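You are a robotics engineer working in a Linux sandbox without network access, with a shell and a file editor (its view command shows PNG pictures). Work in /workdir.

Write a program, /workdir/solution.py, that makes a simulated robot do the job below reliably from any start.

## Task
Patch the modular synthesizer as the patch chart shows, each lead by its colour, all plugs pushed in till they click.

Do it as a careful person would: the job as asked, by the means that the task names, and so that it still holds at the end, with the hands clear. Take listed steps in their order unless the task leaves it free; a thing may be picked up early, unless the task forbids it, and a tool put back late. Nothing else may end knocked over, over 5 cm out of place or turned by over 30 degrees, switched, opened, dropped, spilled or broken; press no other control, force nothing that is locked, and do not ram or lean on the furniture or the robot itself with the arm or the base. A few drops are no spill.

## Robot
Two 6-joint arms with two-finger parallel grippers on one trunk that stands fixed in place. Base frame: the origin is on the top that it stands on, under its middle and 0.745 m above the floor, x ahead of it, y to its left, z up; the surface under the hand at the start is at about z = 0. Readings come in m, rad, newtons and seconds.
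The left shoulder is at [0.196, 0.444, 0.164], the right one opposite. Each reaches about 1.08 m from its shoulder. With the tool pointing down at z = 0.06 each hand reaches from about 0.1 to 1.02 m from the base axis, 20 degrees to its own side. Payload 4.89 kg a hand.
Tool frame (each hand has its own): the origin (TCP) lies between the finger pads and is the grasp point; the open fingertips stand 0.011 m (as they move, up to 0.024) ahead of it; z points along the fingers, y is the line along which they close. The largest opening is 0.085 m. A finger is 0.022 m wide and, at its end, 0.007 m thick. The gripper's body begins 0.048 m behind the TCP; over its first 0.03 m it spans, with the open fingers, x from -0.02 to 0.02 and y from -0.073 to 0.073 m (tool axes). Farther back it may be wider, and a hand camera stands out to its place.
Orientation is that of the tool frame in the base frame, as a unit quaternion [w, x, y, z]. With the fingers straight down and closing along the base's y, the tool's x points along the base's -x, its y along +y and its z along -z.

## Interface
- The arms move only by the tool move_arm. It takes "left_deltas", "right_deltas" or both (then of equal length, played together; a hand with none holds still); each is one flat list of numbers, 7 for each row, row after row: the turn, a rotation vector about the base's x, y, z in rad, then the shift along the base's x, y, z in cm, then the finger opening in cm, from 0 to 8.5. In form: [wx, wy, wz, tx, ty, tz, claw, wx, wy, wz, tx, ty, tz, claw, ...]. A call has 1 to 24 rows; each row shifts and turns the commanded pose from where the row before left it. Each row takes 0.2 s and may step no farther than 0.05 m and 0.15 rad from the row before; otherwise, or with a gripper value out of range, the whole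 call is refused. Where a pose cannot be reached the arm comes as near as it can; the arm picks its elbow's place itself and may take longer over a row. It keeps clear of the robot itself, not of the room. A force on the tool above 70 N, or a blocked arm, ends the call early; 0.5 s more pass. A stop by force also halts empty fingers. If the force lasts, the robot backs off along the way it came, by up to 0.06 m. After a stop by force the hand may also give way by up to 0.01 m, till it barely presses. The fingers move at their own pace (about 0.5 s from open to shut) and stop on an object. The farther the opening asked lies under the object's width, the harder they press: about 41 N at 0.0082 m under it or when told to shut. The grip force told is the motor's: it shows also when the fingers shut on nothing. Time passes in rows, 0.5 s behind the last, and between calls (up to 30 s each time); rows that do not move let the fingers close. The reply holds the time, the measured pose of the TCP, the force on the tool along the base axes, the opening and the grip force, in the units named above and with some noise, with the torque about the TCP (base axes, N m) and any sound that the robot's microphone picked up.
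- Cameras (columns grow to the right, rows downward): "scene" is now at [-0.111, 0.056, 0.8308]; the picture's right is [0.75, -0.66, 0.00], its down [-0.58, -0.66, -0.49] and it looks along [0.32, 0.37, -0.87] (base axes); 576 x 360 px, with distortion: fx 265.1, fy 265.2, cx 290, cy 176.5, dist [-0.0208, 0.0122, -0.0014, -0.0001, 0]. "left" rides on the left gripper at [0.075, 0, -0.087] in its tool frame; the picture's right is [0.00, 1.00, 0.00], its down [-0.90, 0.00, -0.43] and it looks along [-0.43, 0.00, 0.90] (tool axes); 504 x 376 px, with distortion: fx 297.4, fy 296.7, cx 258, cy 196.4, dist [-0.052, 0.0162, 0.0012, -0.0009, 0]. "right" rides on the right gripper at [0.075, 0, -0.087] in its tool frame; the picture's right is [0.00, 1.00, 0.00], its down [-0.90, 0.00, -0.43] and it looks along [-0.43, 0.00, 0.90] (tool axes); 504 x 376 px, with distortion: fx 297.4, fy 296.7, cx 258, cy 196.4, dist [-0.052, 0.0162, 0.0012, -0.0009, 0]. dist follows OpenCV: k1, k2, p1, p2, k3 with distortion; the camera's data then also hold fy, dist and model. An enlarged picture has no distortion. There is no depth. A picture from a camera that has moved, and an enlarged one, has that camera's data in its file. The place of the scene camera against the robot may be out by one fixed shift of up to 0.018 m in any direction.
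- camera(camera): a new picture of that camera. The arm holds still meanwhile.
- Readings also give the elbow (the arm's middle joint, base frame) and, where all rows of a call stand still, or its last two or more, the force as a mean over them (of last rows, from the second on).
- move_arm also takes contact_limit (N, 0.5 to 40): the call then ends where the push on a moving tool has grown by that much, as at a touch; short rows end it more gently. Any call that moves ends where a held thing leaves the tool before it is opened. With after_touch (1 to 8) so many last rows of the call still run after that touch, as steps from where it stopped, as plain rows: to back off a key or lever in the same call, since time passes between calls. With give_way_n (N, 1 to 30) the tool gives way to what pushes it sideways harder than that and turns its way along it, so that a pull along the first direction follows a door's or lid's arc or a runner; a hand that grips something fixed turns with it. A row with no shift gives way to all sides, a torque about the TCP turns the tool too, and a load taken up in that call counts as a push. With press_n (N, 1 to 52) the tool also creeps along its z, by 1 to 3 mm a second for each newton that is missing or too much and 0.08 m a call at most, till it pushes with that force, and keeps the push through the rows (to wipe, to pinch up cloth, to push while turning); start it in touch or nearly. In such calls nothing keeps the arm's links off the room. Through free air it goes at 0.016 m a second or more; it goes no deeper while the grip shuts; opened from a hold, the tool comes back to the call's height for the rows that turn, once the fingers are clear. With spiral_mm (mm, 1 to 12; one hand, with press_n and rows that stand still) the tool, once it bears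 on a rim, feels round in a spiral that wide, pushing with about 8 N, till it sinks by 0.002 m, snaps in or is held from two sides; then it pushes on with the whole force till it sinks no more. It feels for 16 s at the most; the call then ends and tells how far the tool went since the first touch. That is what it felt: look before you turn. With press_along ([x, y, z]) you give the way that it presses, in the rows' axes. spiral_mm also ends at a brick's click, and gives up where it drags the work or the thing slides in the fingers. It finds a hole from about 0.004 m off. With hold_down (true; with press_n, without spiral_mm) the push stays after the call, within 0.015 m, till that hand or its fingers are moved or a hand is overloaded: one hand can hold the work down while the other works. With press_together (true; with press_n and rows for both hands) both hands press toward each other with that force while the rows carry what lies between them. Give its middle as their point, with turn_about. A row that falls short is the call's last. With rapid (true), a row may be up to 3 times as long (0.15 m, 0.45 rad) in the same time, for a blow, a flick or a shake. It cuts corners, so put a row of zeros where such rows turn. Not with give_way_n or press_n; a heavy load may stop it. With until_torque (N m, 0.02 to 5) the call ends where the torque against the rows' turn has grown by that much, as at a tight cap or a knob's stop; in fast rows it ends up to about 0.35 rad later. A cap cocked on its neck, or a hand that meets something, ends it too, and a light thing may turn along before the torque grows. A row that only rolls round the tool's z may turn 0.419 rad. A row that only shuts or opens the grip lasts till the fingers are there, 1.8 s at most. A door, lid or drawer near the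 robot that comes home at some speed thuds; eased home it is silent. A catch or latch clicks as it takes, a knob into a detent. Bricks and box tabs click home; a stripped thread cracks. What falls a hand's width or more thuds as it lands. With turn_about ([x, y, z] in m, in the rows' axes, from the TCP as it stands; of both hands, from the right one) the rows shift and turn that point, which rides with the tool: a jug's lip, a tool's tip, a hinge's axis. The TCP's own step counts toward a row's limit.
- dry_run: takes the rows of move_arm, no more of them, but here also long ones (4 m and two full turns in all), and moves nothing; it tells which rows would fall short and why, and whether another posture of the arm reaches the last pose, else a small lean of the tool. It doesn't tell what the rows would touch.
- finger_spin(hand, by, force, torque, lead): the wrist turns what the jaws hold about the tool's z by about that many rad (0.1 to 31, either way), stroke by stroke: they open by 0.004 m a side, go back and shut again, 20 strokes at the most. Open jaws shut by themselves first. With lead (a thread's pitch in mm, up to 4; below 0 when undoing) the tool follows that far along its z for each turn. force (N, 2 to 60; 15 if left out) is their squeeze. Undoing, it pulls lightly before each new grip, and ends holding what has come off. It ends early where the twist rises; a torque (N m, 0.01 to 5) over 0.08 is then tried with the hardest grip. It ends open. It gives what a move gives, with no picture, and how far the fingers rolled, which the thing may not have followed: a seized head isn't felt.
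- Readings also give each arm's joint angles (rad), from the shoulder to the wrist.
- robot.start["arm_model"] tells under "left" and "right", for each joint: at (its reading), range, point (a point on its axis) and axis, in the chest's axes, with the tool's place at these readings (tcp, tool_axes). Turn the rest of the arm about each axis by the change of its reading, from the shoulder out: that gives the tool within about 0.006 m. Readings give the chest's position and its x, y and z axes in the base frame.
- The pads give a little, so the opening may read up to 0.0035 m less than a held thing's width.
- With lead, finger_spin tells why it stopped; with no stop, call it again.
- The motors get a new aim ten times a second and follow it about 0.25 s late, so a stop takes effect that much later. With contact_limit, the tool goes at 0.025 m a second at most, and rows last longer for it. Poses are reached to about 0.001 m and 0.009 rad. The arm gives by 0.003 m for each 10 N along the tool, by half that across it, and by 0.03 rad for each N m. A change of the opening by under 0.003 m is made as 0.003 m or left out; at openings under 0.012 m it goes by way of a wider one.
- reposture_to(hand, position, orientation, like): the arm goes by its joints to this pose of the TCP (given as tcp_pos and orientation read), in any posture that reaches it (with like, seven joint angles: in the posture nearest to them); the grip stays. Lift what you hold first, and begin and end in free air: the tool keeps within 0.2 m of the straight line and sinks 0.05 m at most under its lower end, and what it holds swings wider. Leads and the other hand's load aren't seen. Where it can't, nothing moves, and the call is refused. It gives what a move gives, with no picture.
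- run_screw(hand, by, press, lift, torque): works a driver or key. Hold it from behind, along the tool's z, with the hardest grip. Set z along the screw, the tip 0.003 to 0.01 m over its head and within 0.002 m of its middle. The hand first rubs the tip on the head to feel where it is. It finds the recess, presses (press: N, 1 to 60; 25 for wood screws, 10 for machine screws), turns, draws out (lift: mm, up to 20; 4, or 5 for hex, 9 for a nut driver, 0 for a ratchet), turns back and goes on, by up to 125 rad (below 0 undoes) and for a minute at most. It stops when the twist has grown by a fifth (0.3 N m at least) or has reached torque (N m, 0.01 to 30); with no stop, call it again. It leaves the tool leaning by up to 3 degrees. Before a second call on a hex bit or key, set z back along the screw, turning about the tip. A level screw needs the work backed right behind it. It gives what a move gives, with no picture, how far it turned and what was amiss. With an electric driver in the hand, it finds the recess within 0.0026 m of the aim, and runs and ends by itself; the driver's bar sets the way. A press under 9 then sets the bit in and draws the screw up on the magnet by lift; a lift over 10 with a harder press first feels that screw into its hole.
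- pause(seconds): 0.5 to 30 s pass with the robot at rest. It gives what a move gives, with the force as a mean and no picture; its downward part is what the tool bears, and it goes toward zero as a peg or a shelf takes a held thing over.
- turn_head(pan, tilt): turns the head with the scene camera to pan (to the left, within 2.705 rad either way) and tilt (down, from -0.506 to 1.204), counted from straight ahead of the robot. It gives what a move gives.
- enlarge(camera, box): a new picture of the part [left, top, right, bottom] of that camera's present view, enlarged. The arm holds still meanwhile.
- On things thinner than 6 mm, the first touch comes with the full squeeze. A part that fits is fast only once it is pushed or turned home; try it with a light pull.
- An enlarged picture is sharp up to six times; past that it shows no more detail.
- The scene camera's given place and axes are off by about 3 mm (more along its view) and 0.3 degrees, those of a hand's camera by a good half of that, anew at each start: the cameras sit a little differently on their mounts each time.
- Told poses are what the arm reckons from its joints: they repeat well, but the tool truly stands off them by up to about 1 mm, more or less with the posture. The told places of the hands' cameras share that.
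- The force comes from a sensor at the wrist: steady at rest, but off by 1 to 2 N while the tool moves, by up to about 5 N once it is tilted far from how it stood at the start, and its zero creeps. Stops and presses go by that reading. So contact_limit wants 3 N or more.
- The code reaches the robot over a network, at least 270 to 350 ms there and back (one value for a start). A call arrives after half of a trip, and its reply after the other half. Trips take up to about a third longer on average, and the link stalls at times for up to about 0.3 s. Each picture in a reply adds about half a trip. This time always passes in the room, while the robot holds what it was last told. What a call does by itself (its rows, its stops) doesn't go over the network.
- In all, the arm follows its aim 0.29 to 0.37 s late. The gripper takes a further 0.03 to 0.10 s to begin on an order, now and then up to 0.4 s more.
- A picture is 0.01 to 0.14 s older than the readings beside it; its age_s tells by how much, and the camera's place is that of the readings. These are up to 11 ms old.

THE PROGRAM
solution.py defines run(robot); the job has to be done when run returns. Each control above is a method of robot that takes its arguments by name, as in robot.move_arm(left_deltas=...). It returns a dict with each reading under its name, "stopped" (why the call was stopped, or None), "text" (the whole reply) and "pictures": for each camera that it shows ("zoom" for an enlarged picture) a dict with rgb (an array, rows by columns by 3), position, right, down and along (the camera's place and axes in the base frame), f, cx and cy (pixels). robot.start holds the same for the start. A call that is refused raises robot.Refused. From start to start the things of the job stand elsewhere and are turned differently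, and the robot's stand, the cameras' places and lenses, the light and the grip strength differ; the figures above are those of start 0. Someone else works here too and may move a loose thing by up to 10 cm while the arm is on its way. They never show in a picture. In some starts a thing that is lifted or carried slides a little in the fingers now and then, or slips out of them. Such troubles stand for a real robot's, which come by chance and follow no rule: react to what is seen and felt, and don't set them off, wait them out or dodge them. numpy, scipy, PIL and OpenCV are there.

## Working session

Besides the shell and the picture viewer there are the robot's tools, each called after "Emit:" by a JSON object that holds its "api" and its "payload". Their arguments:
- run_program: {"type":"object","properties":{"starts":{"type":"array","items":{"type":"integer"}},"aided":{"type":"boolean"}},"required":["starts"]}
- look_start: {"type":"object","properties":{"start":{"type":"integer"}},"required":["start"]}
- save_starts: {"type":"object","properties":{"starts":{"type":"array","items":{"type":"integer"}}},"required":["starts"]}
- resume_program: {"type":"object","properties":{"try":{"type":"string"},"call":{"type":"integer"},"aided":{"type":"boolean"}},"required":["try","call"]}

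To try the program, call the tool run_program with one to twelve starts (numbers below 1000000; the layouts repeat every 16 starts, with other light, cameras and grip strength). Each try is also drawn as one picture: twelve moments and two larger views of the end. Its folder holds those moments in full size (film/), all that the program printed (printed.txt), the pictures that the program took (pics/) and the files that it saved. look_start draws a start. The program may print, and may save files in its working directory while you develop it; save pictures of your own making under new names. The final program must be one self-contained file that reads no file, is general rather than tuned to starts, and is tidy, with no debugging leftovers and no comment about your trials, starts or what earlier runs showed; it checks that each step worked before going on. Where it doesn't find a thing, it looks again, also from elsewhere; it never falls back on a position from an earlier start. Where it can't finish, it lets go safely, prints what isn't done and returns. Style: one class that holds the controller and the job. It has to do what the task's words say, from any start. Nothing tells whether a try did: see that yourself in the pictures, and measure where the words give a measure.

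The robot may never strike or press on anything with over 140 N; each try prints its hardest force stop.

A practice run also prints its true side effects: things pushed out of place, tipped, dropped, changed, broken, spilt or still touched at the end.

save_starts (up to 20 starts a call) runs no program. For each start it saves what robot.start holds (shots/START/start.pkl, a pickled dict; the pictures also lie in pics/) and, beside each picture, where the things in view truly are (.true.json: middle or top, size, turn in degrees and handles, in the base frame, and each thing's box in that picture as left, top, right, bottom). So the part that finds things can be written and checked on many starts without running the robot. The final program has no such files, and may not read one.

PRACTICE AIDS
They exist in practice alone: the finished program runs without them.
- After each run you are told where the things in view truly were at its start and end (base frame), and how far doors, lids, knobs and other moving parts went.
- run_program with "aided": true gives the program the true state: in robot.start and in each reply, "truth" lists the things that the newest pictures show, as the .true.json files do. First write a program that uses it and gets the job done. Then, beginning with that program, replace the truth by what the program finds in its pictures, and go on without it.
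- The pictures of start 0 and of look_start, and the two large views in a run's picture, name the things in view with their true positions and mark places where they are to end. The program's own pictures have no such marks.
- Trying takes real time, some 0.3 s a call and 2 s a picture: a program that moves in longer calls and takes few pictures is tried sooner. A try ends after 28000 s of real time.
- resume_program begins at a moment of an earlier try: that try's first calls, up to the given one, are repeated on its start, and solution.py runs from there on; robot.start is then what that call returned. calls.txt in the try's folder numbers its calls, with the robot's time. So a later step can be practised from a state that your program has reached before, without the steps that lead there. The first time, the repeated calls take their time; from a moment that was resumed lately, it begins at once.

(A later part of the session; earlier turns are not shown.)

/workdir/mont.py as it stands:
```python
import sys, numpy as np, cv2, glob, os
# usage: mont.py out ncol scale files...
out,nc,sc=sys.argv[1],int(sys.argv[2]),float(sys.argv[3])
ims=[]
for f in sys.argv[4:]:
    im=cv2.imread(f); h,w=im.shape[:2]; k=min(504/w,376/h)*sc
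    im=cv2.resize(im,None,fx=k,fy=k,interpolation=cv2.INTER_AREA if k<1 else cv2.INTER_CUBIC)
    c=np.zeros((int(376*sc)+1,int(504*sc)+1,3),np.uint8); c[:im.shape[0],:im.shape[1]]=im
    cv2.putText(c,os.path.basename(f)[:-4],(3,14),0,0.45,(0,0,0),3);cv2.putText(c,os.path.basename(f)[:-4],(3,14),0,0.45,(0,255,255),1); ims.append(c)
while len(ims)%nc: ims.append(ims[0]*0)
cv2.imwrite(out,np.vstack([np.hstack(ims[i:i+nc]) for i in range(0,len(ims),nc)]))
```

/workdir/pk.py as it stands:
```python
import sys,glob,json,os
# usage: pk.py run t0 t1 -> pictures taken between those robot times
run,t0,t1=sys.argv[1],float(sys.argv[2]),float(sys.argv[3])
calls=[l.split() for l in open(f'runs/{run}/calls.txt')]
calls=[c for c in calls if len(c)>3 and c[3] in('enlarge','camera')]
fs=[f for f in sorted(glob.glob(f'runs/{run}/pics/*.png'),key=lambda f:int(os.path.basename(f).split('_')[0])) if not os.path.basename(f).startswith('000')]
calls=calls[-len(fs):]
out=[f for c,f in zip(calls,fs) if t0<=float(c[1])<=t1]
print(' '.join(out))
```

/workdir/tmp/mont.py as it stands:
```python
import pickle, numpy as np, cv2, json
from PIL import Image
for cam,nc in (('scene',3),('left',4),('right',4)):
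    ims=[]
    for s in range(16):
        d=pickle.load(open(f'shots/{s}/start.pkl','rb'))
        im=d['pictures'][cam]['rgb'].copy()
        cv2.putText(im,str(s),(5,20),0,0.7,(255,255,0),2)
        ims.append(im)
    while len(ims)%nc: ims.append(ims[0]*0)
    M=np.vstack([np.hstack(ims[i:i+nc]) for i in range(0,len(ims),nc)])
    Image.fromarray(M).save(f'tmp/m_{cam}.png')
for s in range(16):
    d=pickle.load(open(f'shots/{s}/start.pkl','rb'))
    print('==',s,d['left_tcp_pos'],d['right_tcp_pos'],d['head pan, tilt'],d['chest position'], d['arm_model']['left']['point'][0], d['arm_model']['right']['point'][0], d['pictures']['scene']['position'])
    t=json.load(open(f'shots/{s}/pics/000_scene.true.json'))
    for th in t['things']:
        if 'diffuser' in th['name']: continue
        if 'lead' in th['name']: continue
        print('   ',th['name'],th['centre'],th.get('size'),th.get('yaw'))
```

View /workdir/tmp/m.png

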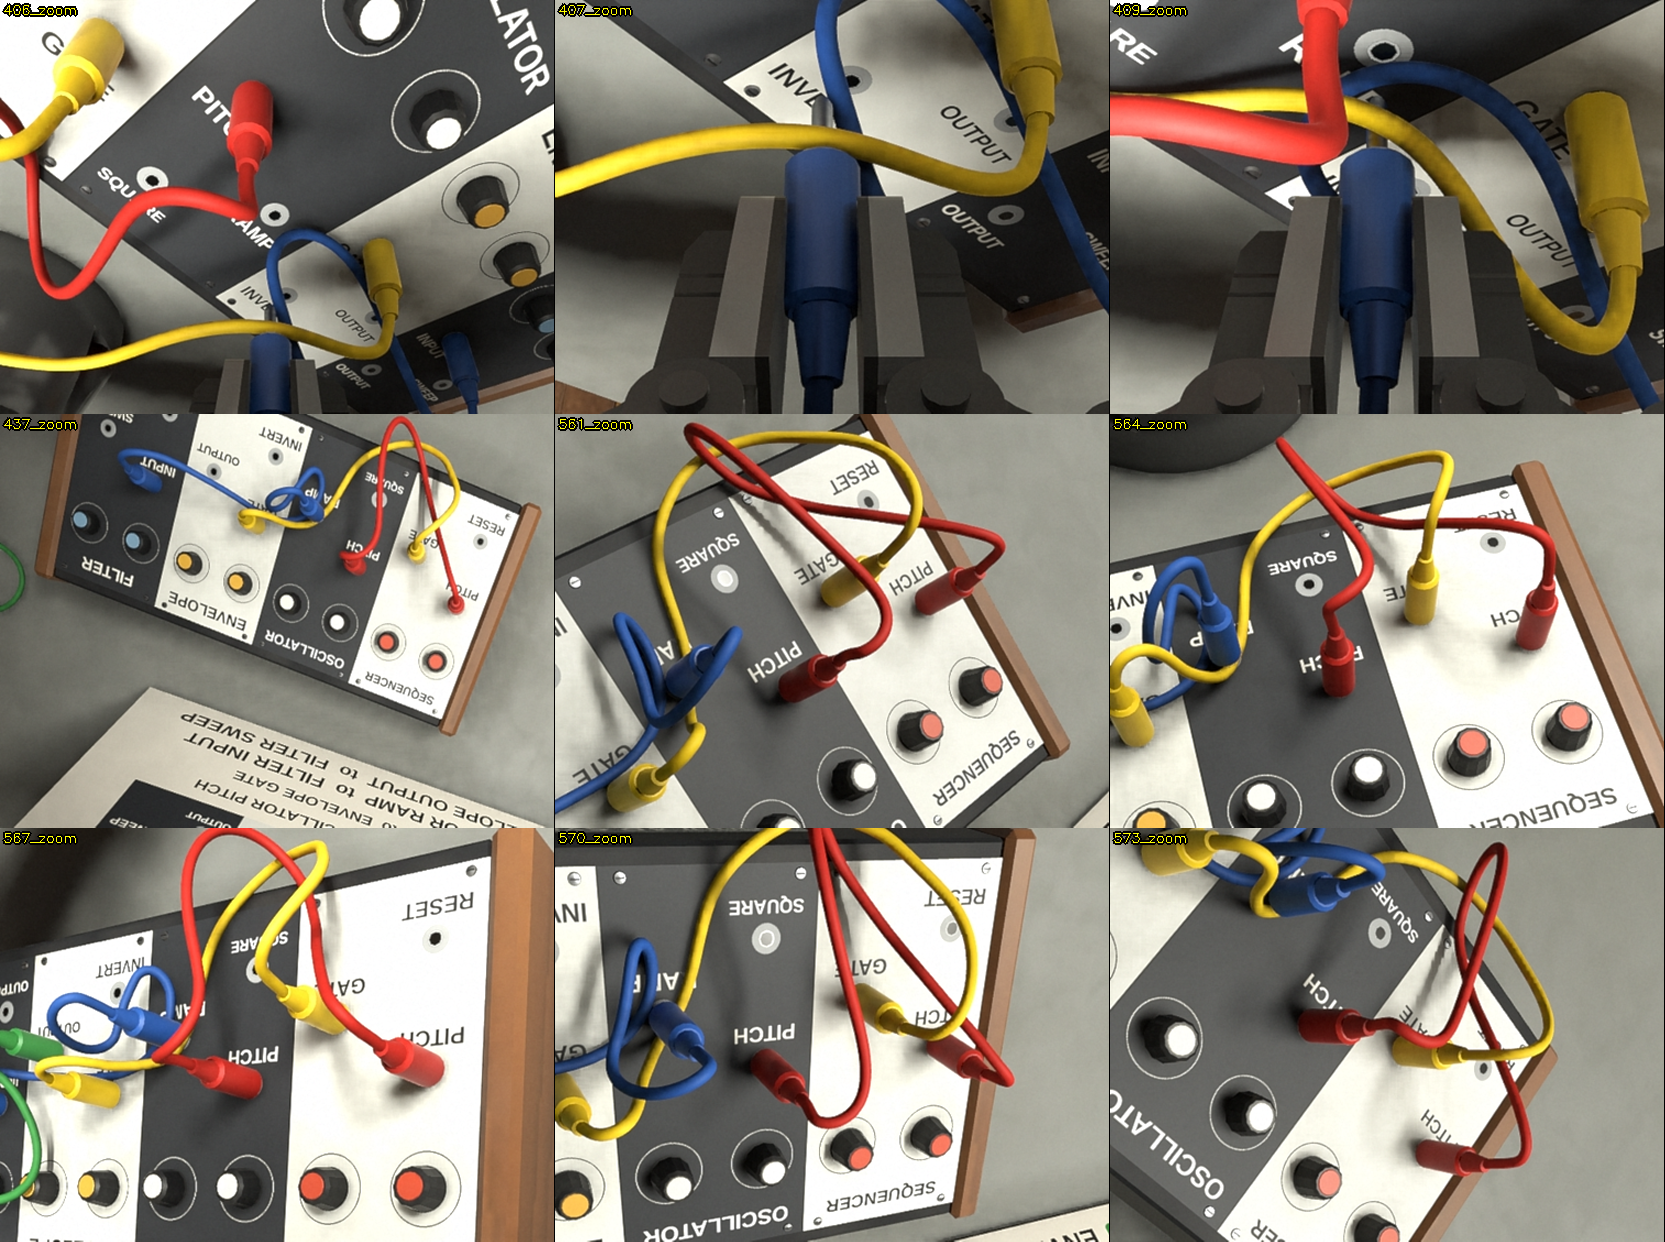

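```bash
cd /workdir && for f in runs/02[26]_start*/log.txt; do echo -n "${f:5:11}: "; awk '/=====/{j=$4} /snap/{ if($2=="pressed") printf "%s:%s ", j,$3; else printf "%s:? ",j}' $f; echo; done; python3 mont.py tmp/m.png 3 1.0 $(python3 pk.py 026_start36 548 551 | tr ' ' '\n' | grep zoom | head -1) $(python3 pk.py 022_start19 228 231 | tr ' ' '\n' | grep zoom | head -1) $(python3 pk.py 022_start19 352 358 | tr ' ' '\n' | grep zoom) $(python3 pk.py 022_start19 405 408 | tr ' ' '\n' | grep zoom | head -1) $(python3 pk.py 022_start19 502 504 | tr ' ' '\n' | grep zoom | head -1)
```

```text
022_start16: 0:20 3:30 1:20 6:30 9:30 4:30 10:20 7:20 
022_start17: 0:20 3:30 1:30 
022_start18: 0:20 3:30 1:30 6:30 9:30 4:30 10:20 7:20 
022_start19: 0:12 3:30 1:45 6:30 9:20 
022_start24: 0:20 3:20 1:30 6:30 9:30 4:20 10:20 7:20 
022_start26: 0:30 3:20 1:20 6:20 9:30 
022_start28: 0:20 3:30 1:30 6:20 9:20 
022_start31: 0:30 3:20 1:20 6:30 9:30 4:20 10:30 7:30 
026_start33: 0:12 3:30 1:30 6:30 9:30 4:20 10:30 7:20 
026_start35: 0:30 3:30 1:20 6:20 9:30 4:30 10:20 7:30 
026_start36: 0:20 3:12 1:12 6:20 9:20 10:20 7:20 
026_start37: 0:20 3:20 1:30 6:30 9:30 4:30 10:30 7:20 
026_start42: 0:30 3:20 1:20 6:30 9:20 4:30 10:20 7:30 
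026_start44: 0:20 3:30 1:20 6:20 9:30 4:40 10:20 7:40 
026_start45: 0:20 3:30 1:30 6:30 9:30 4:20 10:20 7:30 
026_start46: 0:20 3:20 1:40 6:30 9:20 4:40 10:30 7:30 
```

View /workdir/tmp/m.png

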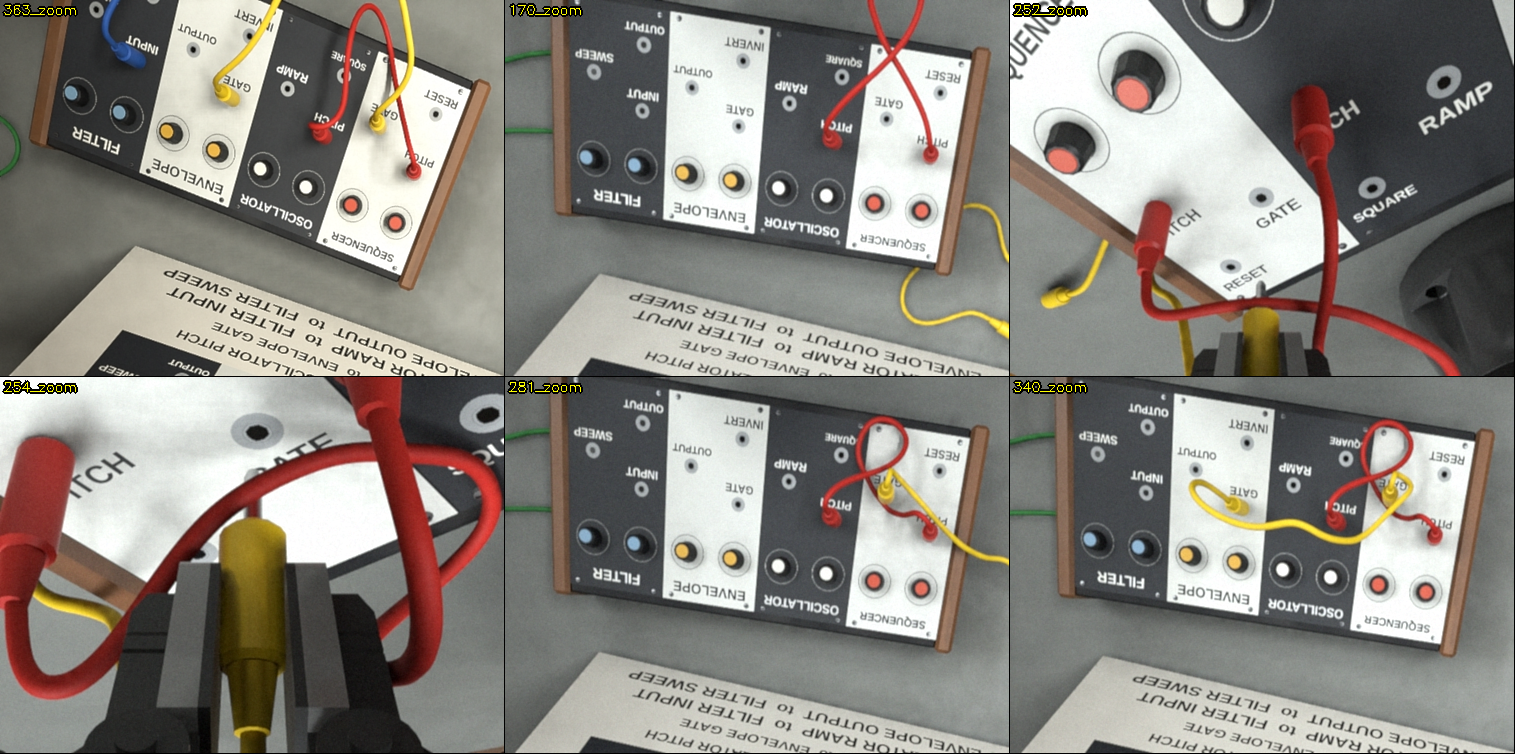

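```bash
cd /workdir && wc -l src/*.py && cat mk.sh && cat exp5.py && cat src/a_head.py src/b_ctl.py
```

```text
  140 src/a_head.py
  342 src/b_ctl.py
  192 src/c_see.py
  150 src/d_plug.py
  554 src/e_job.py
   75 src/z_dev.py
 1453 total
#!/bin/bash
# build a development solution.py from the parts and an experiment
cd /workdir; cat src/[a-y]_*.py src/z_dev.py $1 > solution.py; python3 -m py_compile solution.py
def run(robot):
    c=Patcher(Counted(robot))
    try: c.work()
    except Capped: print('CAPPED',c.seated)
"""Patches a modular synthesizer as its patch chart shows.

The left hand does the work. It picks a plug up from above, the right hand holds
the plug by its pin for a moment, and the left hand takes it again nearly along
its axis, so that it can stand the plug in its jack and push it home.
"""
from contextlib import suppress

import cv2
import numpy as np
from scipy.ndimage import gaussian_filter, map_coordinates
from scipy.optimize import least_squares
from scipy.spatial.transform import Rotation

X, Y, UP = np.eye(3)
HANDS = ("left", "right")

# Arms: link lengths, and the mirror that turns the left arm into the right one.
UPPER_ARM, FOREARM, SIDESTEP, WRIST, TOOL = 0.425, 0.392, 0.134, 0.1, 0.242
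MIRROR = {"left": np.array([1.0, -1.0, 1.0]), "right": np.ones(3)}
FINGERTIP = 0.0245      # ahead of the TCP, with the fingers nearly shut
COLUMN, SHOULDER, ARM, ELBOW, LOWER_ARM, WRIST_1, WRIST_2, FLANGE, GRIPPER = range(9)
# The spheres (x, y, z, radius) round the gripper that the robot keeps off its own body.
BULK = np.array([[0, y, z, 0.042] for y in (-0.05, 0.05) for z in (-0.06, -0.03, 0)]
                + [[0, 0, -0.07, 0.08], [0, 0, -0.12, 0.08], [-0.042, 0, -0.1, 0.08]])
MAST = np.array([[-0.18 * z, 0, z, 0.075] for z in np.arange(0.05, 0.9, 0.05)])
# The right half of the table holds other people's things: boxes (low, high) that the arms stay out of.
KEEP_OUT = np.array([[[0.15, -0.9, -1], [0.8, -0.04, 0.1]], [[0.5, -0.9, -1], [0.8, -0.08, 0.27]]])
BENCH = np.array([[-0.1, -0.1, -1], [0.7, 0.9, 1]])         # where a lead can lie
UNSEEN = np.array([[0.3, -0.1, -1], [0.8, 0.95, 0.28]])     # kept out of till the chart is found
REST = {"left": np.array([0.42, 0.45, 0.45]), "right": np.array([0.42, -0.2, 0.45])}

# Synthesizer, in its own frame: x toward the knobs, y toward the first module.
PANEL_Z, MODULE = 0.055, 0.0762
CASE = np.array([0.085, 0.166, PANEL_Z])
JACKS = np.array([[x, (1.5 - module) * MODULE + y, PANEL_Z] for module in range(4)
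                  for x, y in ((-0.003, MODULE / 4), (-0.025, -MODULE / 4), (-0.049, MODULE / 4))])
KNOBS = np.array([[0.038, (3.5 - k) * MODULE / 2, PANEL_Z] for k in range(8)])
MARKS = np.vstack([JACKS, KNOBS])
RING, HOLE, DIAL = 0.0055, 0.0023, 0.013        # radii: of a jack, of its hole, of the line printed round a knob

# Patch chart: half its footprint and its height. Its face leans away from the robot and
# bears a drawing of the panel, with a legend of the leads' colours below that.
CHART = np.array([0.097, 0.21, 0.265])
CHART_LEAN, DRAWING_SCALE, DRAWING_MIDDLE = np.radians(60), 1.113, np.array([-0.002, 0, 0.164])
LEGEND = np.array([[-0.0904 - 0.02 * row, 0.1617, 0] for row in range(4)])

# Plugs are placed by the middle of the barrel's front face and the way the pin points.
PIN, PIN_RADIUS, BARREL, BARREL_RADIUS, PLUG_BODY = 0.014, 0.00175, 0.024, 0.006, 0.036
BARREL_RIMS = np.array([[0, 0.0049], [0.001, 0.0059], [0.023, 0.0059], [0.024, 0.0049]])    # (behind the front, radius)
SLEEVE_RIMS = np.array([[0.024, 0.0042], [0.036, 0.0027]])
COLOURS = {"red": (1, 14), "yellow": (51, 15), "green": (128, 28), "blue": (222, 18)}     # hue and tolerance, in degrees
SHADOW = 0.0006         # a plug seems so much higher while the right hand's fingers shade its front
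PICK = 0.013            # the place behind its front at which a plug is picked up
# Grips: the angle between tool and plug, the place behind the plug's front, the fingers' overlap.
HALFWAY_GRIP = np.radians(62), 0.016, 0.005
PLUG_GRIP = np.radians(25), 0.019, 0.008
SLEEVE_GRIP = np.radians(25), 0.034, 0.006      # bears on the barrel's back
PROUD = 0.0015                                  # a plug that stands out more is pushed again
OPEN, NARROW = 0.024, 0.017                     # the fingers' openings round a plug
# A cord runs straight on to TAIL behind a plug's front. The two such points of a lead may be SLACK apart.
TAIL, SLACK = 0.066, 0.175


class Trouble(Exception):
    """A step did not work."""


class NoWay(Trouble):
    """An arm cannot get to a pose; it has not moved."""


def unit(v):
    return v / np.linalg.norm(v, axis=-1, keepdims=True)


def dot(a, b):
    return (a * b).sum(-1)


def turn(rotation_vector):
    return Rotation.from_rotvec(rotation_vector).as_matrix()


def heading(azimuth, elevation=0.0):
    """The unit vector with this azimuth and elevation."""
    azimuth, elevation = np.broadcast_arrays(azimuth, elevation)
    flat = np.cos(elevation)
    return np.stack([np.cos(azimuth) * flat, np.sin(azimuth) * flat, np.sin(elevation)], -1)


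def frame(z, x):
    """The rotation with this z axis whose x axis lies nearest to x."""
    z = unit(np.asarray(z, float))
    x = unit(x - z * dot(x, z)[..., None])
    return np.stack([x, np.cross(z, x), z + 0 * x], -1)


def grid(*ranges):
    """Every combination of the given values, as one flat array for each range."""
    return [g.ravel() for g in np.meshgrid(*ranges, indexing="ij")]


def box_distance(points, low, high):
    d = np.maximum(low - points, points - high)
    return np.linalg.norm(np.maximum(d, 0), axis=-1) + np.minimum(d.max(-1), 0)


def sphere_gap(centres_a, radii_a, centres_b, radii_b):
    """The least gap between two sets of spheres."""
    square = (dot(centres_a, centres_a)[..., :, None] + dot(centres_b, centres_b)[..., None, :]
              - 2 * centres_a @ np.swapaxes(centres_b, -1, -2))
    return (np.sqrt(np.maximum(square, 0)) - radii_a[:, None] - radii_b).min((-1, -2))


def placed(points, place):
    """Points of a thing that stands at place (x, y, yaw), in the base frame."""
    return points @ turn(place[2] * UP).T + [place[0], place[1], 0]


def local(points, place):
    """Points of the base frame as a thing at place (x, y, yaw) has them."""
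    return (points - [place[0], place[1], 0]) @ turn(place[2] * UP)


def hold_for(angle, place, overlap):
    """A plug's front and axis in the tool frame, gripped at this angle and place with this overlap."""
    axis = heading(0, np.pi / 2 - angle)
    return np.multiply.outer(FINGERTIP - overlap, UP) + np.asarray(place)[..., None] * axis, axis


def gripping(front, axis, side, hold):
    """The tool pose that has a plug, held so, at this pose, with the hand toward this side of it."""
    rotation = frame(axis, side) @ np.swapaxes(frame(hold[1], np.cross(Y, hold[1])), -1, -2)
    return front - dot(rotation, hold[0][..., None, :]), rotation


def sample(image, pixels, outside=np.nan):
    return map_coordinates(image, [pixels[..., 1], pixels[..., 0]], order=1, cval=outside)


class Patcher:
    """The controller of both arms, and the job."""

    def __init__(self, robot):
        self.robot = robot
        self.state = dict(robot.start)
        self.random = np.random.default_rng(0)
        chest = np.array(self.state["chest position"])
        model = self.state["arm_model"]
        self.shoulder = {h: chest + model[h]["point"][0] for h in HANDS}
        self.limits = {h: np.delete(model[h]["range"], 2, 0).T for h in HANDS}
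        self.claw = {h: min(0.085, self.state[h + "_finger_gap"]) for h in HANDS}
        lens = self.state["pictures"]["left"]
        position, rotation = self.pose("left")
        self.lens = lens
        self.eye = rotation.T @ (lens["position"] - position)
        self.eye_axes = rotation.T @ np.column_stack([lens["right"], lens["down"], lens["along"]])
        self.eye_error = np.zeros(6)
        self.white = np.ones(3)
        self.synth = None
        self.chart = None
        self.leads = []
        self.seated = {}        # jack: colour
        self.pushes = np.zeros(len(JACKS))      # how often each jack's plug has been pushed again
        self.hold = None        # front and axis of the plug in the left hand, in the tool frame
        self.tether = None      # the point that the cord of that plug is tied to
        self.end = 1            # the end of the synthesizer at which the present lead lies: 1 or -1 along its y
        self.clutter = np.zeros((0, 3))     # points of the table on which other leads lie
        self.balked = False     # whether the last try to pick a plug up has failed
        self.clicks = 0         # heard so far
        self.setbacks = 0       # with the present lead; the more, the more the choices are varied

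    # ------------------------------------------------------------------ kinematics

    def pose(self, hand):
        w, x, y, z = self.state[hand + "_orientation"]
        return np.array(self.state[hand + "_tcp_pos"]), Rotation.from_quat([x, y, z, w]).as_matrix()

    def joints(self, hand):
        return np.delete(self.state[hand + "_joint angles"], 2)

    def inverse(self, hand, position, rotation):
        """Joint angles for tool poses, elbow up; NaN where out of reach."""
        mirror = MIRROR[hand]
        x, z = rotation[..., 0] * mirror, rotation[..., 2] * mirror
        wrist = (position - self.shoulder[hand]) * mirror - TOOL * z
        with np.errstate(invalid="ignore", divide="ignore"):
            swing = (np.arctan2(wrist[..., 1], wrist[..., 0])
                     - np.arcsin(SIDESTEP / np.hypot(wrist[..., 0], wrist[..., 1])))
            ahead = heading(swing)
            side = np.cross(UP, ahead)
            link = unit(np.cross(z, side))
            far, high = dot(wrist - WRIST * link, ahead), (wrist - WRIST * link)[..., 2]
            bend = np.arccos((far ** 2 + high ** 2 - UPPER_ARM ** 2 - FOREARM ** 2) / (2 * UPPER_ARM * FOREARM))
            lift = np.arctan2(far, high) - np.arctan2(FOREARM * np.sin(bend), UPPER_ARM + FOREARM * np.cos(bend))
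            pitch = lift + bend + np.arctan2(link[..., 2], dot(link, ahead))
            pitch = (pitch + 1.35) % (2 * np.pi) - 1.35
            yaw = np.arccos(np.clip(dot(z, side), -1, 1))
            roll = np.arctan2(dot(x, np.cross(link, z)), -dot(x, link))
        return np.stack([swing, lift, bend, pitch, yaw, roll], -1)

    def forward(self, hand, joints):
        """Tool poses for joint angles, and the arm as capsules (ends, radius, number of spheres)."""
        swing, lift, bend, pitch, yaw, roll = np.moveaxis(joints, -1, 0)
        ahead = heading(swing)
        side = np.cross(UP, ahead)
        upper, lower = heading(swing, np.pi / 2 - lift), heading(swing, np.pi / 2 - lift - bend)
        link = heading(swing, pitch - lift - bend)
        z = np.cos(yaw)[..., None] * side + np.sin(yaw)[..., None] * np.cross(side, link)
        x = np.sin(roll)[..., None] * np.cross(link, z) - np.cos(roll)[..., None] * link
        side, upper, lower, link, z, x = (v * MIRROR[hand] for v in (side, upper, lower, link, z, x))
        root = self.shoulder[hand] + 0 * side
        elbow = root + UPPER_ARM * upper
        knuckle = elbow + FOREARM * lower
        wrist = knuckle + SIDESTEP * side + WRIST * link
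        capsules = [(root - 0.14 * UP, root + 0.01 * UP, 0.07, 3),
                    (root + 0.04 * side, root + 0.158 * side, 0.06, 3),
                    (root + 0.138 * side + 0.07 * upper, elbow + 0.138 * side, 0.05, 7),
                    (elbow + 0.027 * side, elbow + 0.147 * side, 0.058, 3),
                    (elbow + 0.007 * side, knuckle + 0.007 * side, 0.04, 9),
                    (knuckle - 0.015 * side, knuckle + 0.127 * side, 0.04, 4),
                    (wrist - 0.112 * link, wrist, 0.04, 4),
                    (wrist - 0.02 * z, wrist + 0.11 * z, 0.04, 5)]
        return wrist + TOOL * z, frame(z, x), capsules

    @staticmethod
    def gripper_spheres(opening):
        """The gripper as spheres (x, y, z, radius) in its tool frame."""
        half = opening / 2
        spheres = [(0, 0, -0.125, 0.04), (0.08, 0, -0.096, 0.021), (0.055, 0, -0.113, 0.012)]
        for s in (-1, 1):
            spheres += [(0, s * 0.018, -0.068, 0.02), (0, s * 0.025, -0.088, 0.02),
                        (-0.042, s * 0.008, -0.09, 0.016), (-0.042, s * 0.008, -0.108, 0.016)]
            for t in (-1, 1):
                spheres += [(t * 0.0105, s * (half + y), FINGERTIP, 0) for y in (0, 0.007)]
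                spheres += [(t * 0.007, s * (half + 0.0035), z, 0.004) for z in (0.019, 0.012, 0.005, -0.003)]
                spheres += [(t * 0.005, s * (half + 0.007), -0.016, 0.009),
                            (t * 0.005, s * (half + 0.023), -0.026, 0.009),
                            (t * 0.008, s * (0.7 * half + 0.009), -0.037, 0.011),
                            (t * 0.008, s * (0.6 * half + 0.036), -0.043, 0.011),
                            (t * 0.008, s * (0.35 * half + 0.048), -0.063, 0.012)]
        return np.array(spheres)

    def body(self, hand, joints, opening=None):
        """Arm and gripper, as it is or empty with this opening, as spheres: their centres, radii and parts."""
        position, rotation, capsules = self.forward(hand, joints)
        gripper = self.gripper_spheres(max(self.claw[hand], 0.012) if opening is None else opening)
        if hand == "left" and opening is None and self.hold is not None:
            gripper = np.vstack([gripper, np.r_[self.hold[0] + (PIN - 0.003) * self.hold[1], 0.004]])
        centres = np.stack([a + (b - a) * t for a, b, _, n in capsules for t in np.linspace(0, 1, n)], -2)
        centres = np.concatenate([centres, position[..., None, :] + gripper[:, :3] @ np.swapaxes(rotation, -1, -2)], -2)
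        counts = [c[3] for c in capsules]
        radii = np.r_[np.repeat([c[2] for c in capsules], counts), gripper[:, 3]]
        return centres, radii, np.repeat(np.arange(9), counts + [len(gripper)])

    def chart_distance(self, points):
        if self.chart is None:
            return box_distance(points, *UNSEEN)
        p = local(points, self.chart)
        return np.maximum(box_distance(p, -CHART, CHART), (p + CHART[0] * X) @ heading(np.pi, np.pi / 2 - CHART_LEAN))

    def jack_distance(self, points, height):
        """How far points are from the seated plugs, taken to be this high."""
        feet = placed(JACKS[list(self.seated)], self.synth)
        offsets = points[..., None, :] - feet
        offsets[..., 2] = np.maximum(offsets[..., 2] - height, 0)
        return np.linalg.norm(offsets, axis=-1).min(-1, initial=1) - BARREL_RADIUS

    def obstacle_distance(self, points):
        """How far points are from the table and all that stands on it."""
        distances = [points[..., 2], self.chart_distance(points)] + [box_distance(points, *box) for box in KEEP_OUT]
        if self.synth is not None:
            p = local(points, self.synth)
            knobs = np.hypot(p[..., 0] - KNOBS[0, 0], p[..., 1] % (MODULE / 2) - MODULE / 4) - 0.008
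            distances += [box_distance(p, -CASE, CASE), self.jack_distance(points, PLUG_BODY - BARREL_RADIUS),
                          np.maximum(knobs, box_distance(p, -CASE, CASE + [0, 0, 0.013]))]
        return np.min(distances, 0)

    def bulk(self, hand, joints):
        position, rotation, _ = self.forward(hand, joints)
        return position[..., None, :] + BULK[:, :3] @ np.swapaxes(rotation, -1, -2), BULK[:, 3]

    def leeway(self, hand, joints, opening=None, partner=None):
        """What is left, in metres, of the room that postures need; below zero they will not do.

        With postures of the other arm given as partner, the two grippers are meant to meet.
        """
        centres, radii, part = self.body(hand, joints, opening)
        other = HANDS[hand == "left"]
        posture = self.joints(other) if partner is None else partner
        others, other_radii, other_part = self.body(other, posture)

        def own(which):
            return centres[..., which, :], radii[which]

        def foreign(which):
            return others[..., which, :], other_radii[which]

        moving, thick = own(part > SHOULDER)
        clearance = np.select([thick > 0.03, thick > 0], [0.015, 0.002], 0.001)
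        low, high = self.limits[hand]
        margins = [(self.obstacle_distance(moving) - thick - clearance).min(-1),
                   sphere_gap(moving, thick, MAST[:, :3], MAST[:, 3]),
                   sphere_gap(*own(part <= ARM), *own(part >= WRIST_1)) - 0.033,
                   sphere_gap(*own(part <= ARM), *self.bulk(hand, joints)),
                   sphere_gap(*own(part == LOWER_ARM), *own(part >= FLANGE)) - 0.015,
                   sphere_gap(*own(part < GRIPPER), others, other_radii) - 0.035,
                   sphere_gap(*own(part < FLANGE), *self.bulk(other, posture)),
                   sphere_gap(*foreign(other_part < FLANGE), *self.bulk(hand, joints)),
                   0.3 * (np.minimum(joints - low, high - joints).min(-1) - 0.03),
                   0.3 * (np.sin(joints[..., 4]) - 0.25),
                   0.3 * (joints[..., 2] - 0.35)]
        if partner is None:
            margins.append(sphere_gap(*own(part == GRIPPER), others, other_radii) - 0.02)
        return np.nan_to_num(np.min(margins, 0), nan=-1.0)

    # ------------------------------------------------------------------ motion

    def call(self, name, **arguments):
        try:
            reply = getattr(self.robot, name)(**arguments)
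        except self.robot.Refused as refusal:
            raise Trouble(f"{name} was refused: {refusal}") from refusal
        if isinstance(reply, dict):
            self.state.update(reply)
            self.clicks += any(line.startswith("heard") and "snap" in line for line in reply["text"].splitlines())
        return reply

    def rows(self, hand, positions, rotations):
        """The rows that lead from where the tool is through these poses."""
        position, rotation = self.pose(hand)
        shifts = np.diff([position, *positions], axis=0)
        chain = Rotation.from_matrix([rotation, *rotations])
        turns = (chain[1:] * chain[:-1].inv()).as_rotvec()
        return np.column_stack([turns, 100 * shifts, np.full(len(shifts), 100 * self.claw[hand])])

    def allowed(self, hand, path):
        """Whether the robot itself would follow a path in joint space."""
        picks = np.unique(np.linspace(0, len(path) - 1, 25).round().astype(int))[1:]
        rows = self.rows(hand, *self.forward(hand, path[picks])[:2])
        return "every row is in reach" in self.call("dry_run", **{hand + "_deltas": rows.ravel().tolist()})

    def follow(self, hand, positions, rotations, **options):
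        """Plays one row for each pose; returns the last reply, early where a call is stopped."""
        rows = self.rows(hand, positions, rotations)
        for first in range(0, len(rows), 24):
            reply = self.call("move_arm", **{hand + "_deltas": rows[first:first + 24].ravel().tolist()}, **options)
            if reply["stopped"]:
                break
        return reply

    def line(self, hand, position, rotation=None, step=0.03, **options):
        """Moves the tool straight to a pose."""
        start, facing = self.pose(hand)
        swing = np.zeros(3) if rotation is None else Rotation.from_matrix(rotation @ facing.T).as_rotvec()
        count = int(max(np.linalg.norm(position - start) / step, np.linalg.norm(swing) / 0.12)) + 1
        share = np.arange(1, count + 1)[:, None] / count
        return self.follow(hand, start + share * (position - start), turn(share * swing) @ facing, **options)

    def reach(self, hand, position, rotation=None, **options):
        """Moves the tool straight to a pose at which it has to arrive."""
        reply = self.line(hand, position, rotation, **options)
        if reply["stopped"] or np.linalg.norm(self.pose(hand)[0] - position) > 0.004:
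            raise Trouble(f"the {hand} hand was held up")

    def shift(self, hand, by, **options):
        return self.line(hand, self.pose(hand)[0] + by, **options)

    def advance(self, hand, by, **options):
        """Shifts the tool by this much, or by as much of it as there is room for."""
        position, rotation = self.pose(hand)
        positions = position + np.outer(np.linspace(0, 1, 16), by)
        room = self.leeway(hand, self.inverse(hand, positions, np.array([rotation] * len(positions))))
        free = np.logical_and.accumulate(room >= min(room[0], 0.003))
        return self.line(hand, positions[free.sum() - 1], **options)

    def grip(self, hand, opening):
        """Sets the fingers and returns the gap that they reach."""
        self.claw[hand] = opening
        return self.shift(hand, np.zeros(3))[hand + "_finger_gap"]

    @staticmethod
    def joint_path(corners, step):
        legs = [np.linspace(a, b, int(np.abs(b - a).max() / step) + 2)[1:] for a, b in zip(corners, corners[1:])]
        return np.vstack([corners[0], *legs])

    def routes(self, hand, start, goal):
        """Lists of postures to pass between two others, the plainest first."""
        positions, rotations, _ = self.forward(hand, np.array([start, goal]))
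        share = np.linspace(0, 1, 22)[1:-1, None]
        swing = Rotation.from_matrix(rotations[1] @ rotations[0].T).as_rotvec()
        straight = self.inverse(hand, positions[0] + share * np.diff(positions, axis=0), turn(share * swing) @ rotations[0])
        if np.abs(np.diff([start, *straight, goal], axis=0)).max() < 0.3:
            yield straight
        yield []
        for rise in (0.05, 0.1, 0.2):
            raised = self.inverse(hand, positions + rise * UP, rotations)
            yield from (raised[:1], raised[1:], raised)
        share = np.linspace(0, 1, 10)[1:-1, None]
        rotations = self.forward(hand, start + share * (goal - start))[1]
        for k in range(40):
            bulge = np.sin(np.pi * share) * self.random.normal(0, 0.003 * k, 3)
            route = self.inverse(hand, positions[0] + share * np.diff(positions, axis=0) + bulge, rotations)
            if np.abs(np.diff([start, *route, goal], axis=0)).max() < 0.9:
                yield route
        for k in range(300):
            yield [start + (goal - start) * t + self.random.normal(0, 0.1 + 0.003 * k, 6) * [1, 0.6, 0.6, 1, 1, 0.5]
                   for t in ([0.5], [0.3, 0.7])[k % 2]]

    def stretch(self, positions, rotations):
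        """How much of a tethered cord's slack these poses of the left hand take."""
        return np.linalg.norm(positions + rotations @ (self.hold[0] - TAIL * self.hold[1]) - self.tether, axis=-1)

    def plan(self, hand, goal):
        """A path in joint space that keeps clear of everything, and within the cord's reach if tethered."""
        start = self.joints(hand)
        need = min(0.01, self.leeway(hand, np.array([start, goal])).min() - 0.001)
        refusals = 0
        for route in self.routes(hand, start, goal):
            if np.isnan(route).any():
                continue
            path = self.joint_path([start, *route, goal], 0.06)
            if hand == "left" and self.hold is not None and self.tether is not None:
                stretch = self.stretch(*self.forward(hand, path)[:2])
                if stretch.max() > max(SLACK, stretch[0], stretch[-1]) + 0.005:
                    continue
            if self.leeway(hand, path).min() >= need:
                if self.allowed(hand, path):
                    return self.joint_path([start, *route, goal], 0.004)
                refusals += 1
                self.note("refused", self.leeway(hand, goal), goal)
                if refusals == 4:
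                    break
        raise NoWay(f"no free way for the {hand} arm")

    def travel(self, hand, position, rotation, speed=1.0):
        """Takes the tool to a pose by a planned path."""
        goal = self.inverse(hand, position, rotation)
        if self.leeway(hand, goal) < -0.02:
            raise NoWay(f"a pose is out of the {hand} arm's reach")
        path = self.plan(hand, goal)
        positions, rotations, _ = self.forward(hand, path)
        chain = Rotation.from_matrix(rotations)
        effort = np.max([np.linalg.norm(np.diff(positions, axis=0), axis=1) / 0.04,
                         (chain[1:] * chain[:-1].inv()).magnitude() / 0.125,
                         np.abs(np.diff(path, axis=0)).max(1) / 0.14], 0).cumsum() / speed
        marks = np.linspace(0, effort[-1], int(effort[-1]) + 2)[1:]
        rows = np.minimum(np.searchsorted(effort, marks) + 1, len(path) - 1)
        reply = self.follow(hand, positions[rows], rotations[rows])
        if reply["stopped"] or np.linalg.norm(self.pose(hand)[0] - position) > 0.01:
            raise Trouble(f"the {hand} arm did not arrive ({reply['stopped']})")

    def travel_to_best(self, hand, positions, rotations, costs):
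        """Takes the tool to the cheapest of these poses that it can get to, and returns its index."""
        order = [k for k in np.argsort(costs) if np.isfinite(costs[k])]
        for k in order[:3] + order[3::max(len(order) // 5, 1)]:
            try:
                self.travel(hand, positions[k], rotations[k])
                return k
            except NoWay:
                continue
        raise NoWay(f"the {hand} arm finds no pose that will do")

    def rest(self, hand):
        """Takes a hand up and out of the way."""
        if np.linalg.norm(self.pose(hand)[0] - REST[hand]) > 0.01:
            self.travel(hand, REST[hand], frame(-UP, -X if hand == "left" else -Y))

    def back_off(self, hand, by=0.06):
        """Opens the fingers and draws the hand back along its own axis, if there is room."""
        self.grip(hand, OPEN)
        position, rotation = self.pose(hand)
        positions = position - np.outer([0, by], rotation[:, 2])
        here, there = self.leeway(hand, self.inverse(hand, positions, np.array([rotation] * 2)))
        if there > min(here, 0):
            self.line(hand, positions[1], step=0.015)

    def varied(self, costs):
        """Costs with a share of chance in them, so that what has failed is not just repeated."""
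        return costs + self.random.normal(0, 0.08 * min(self.setbacks, 3), len(costs))
```

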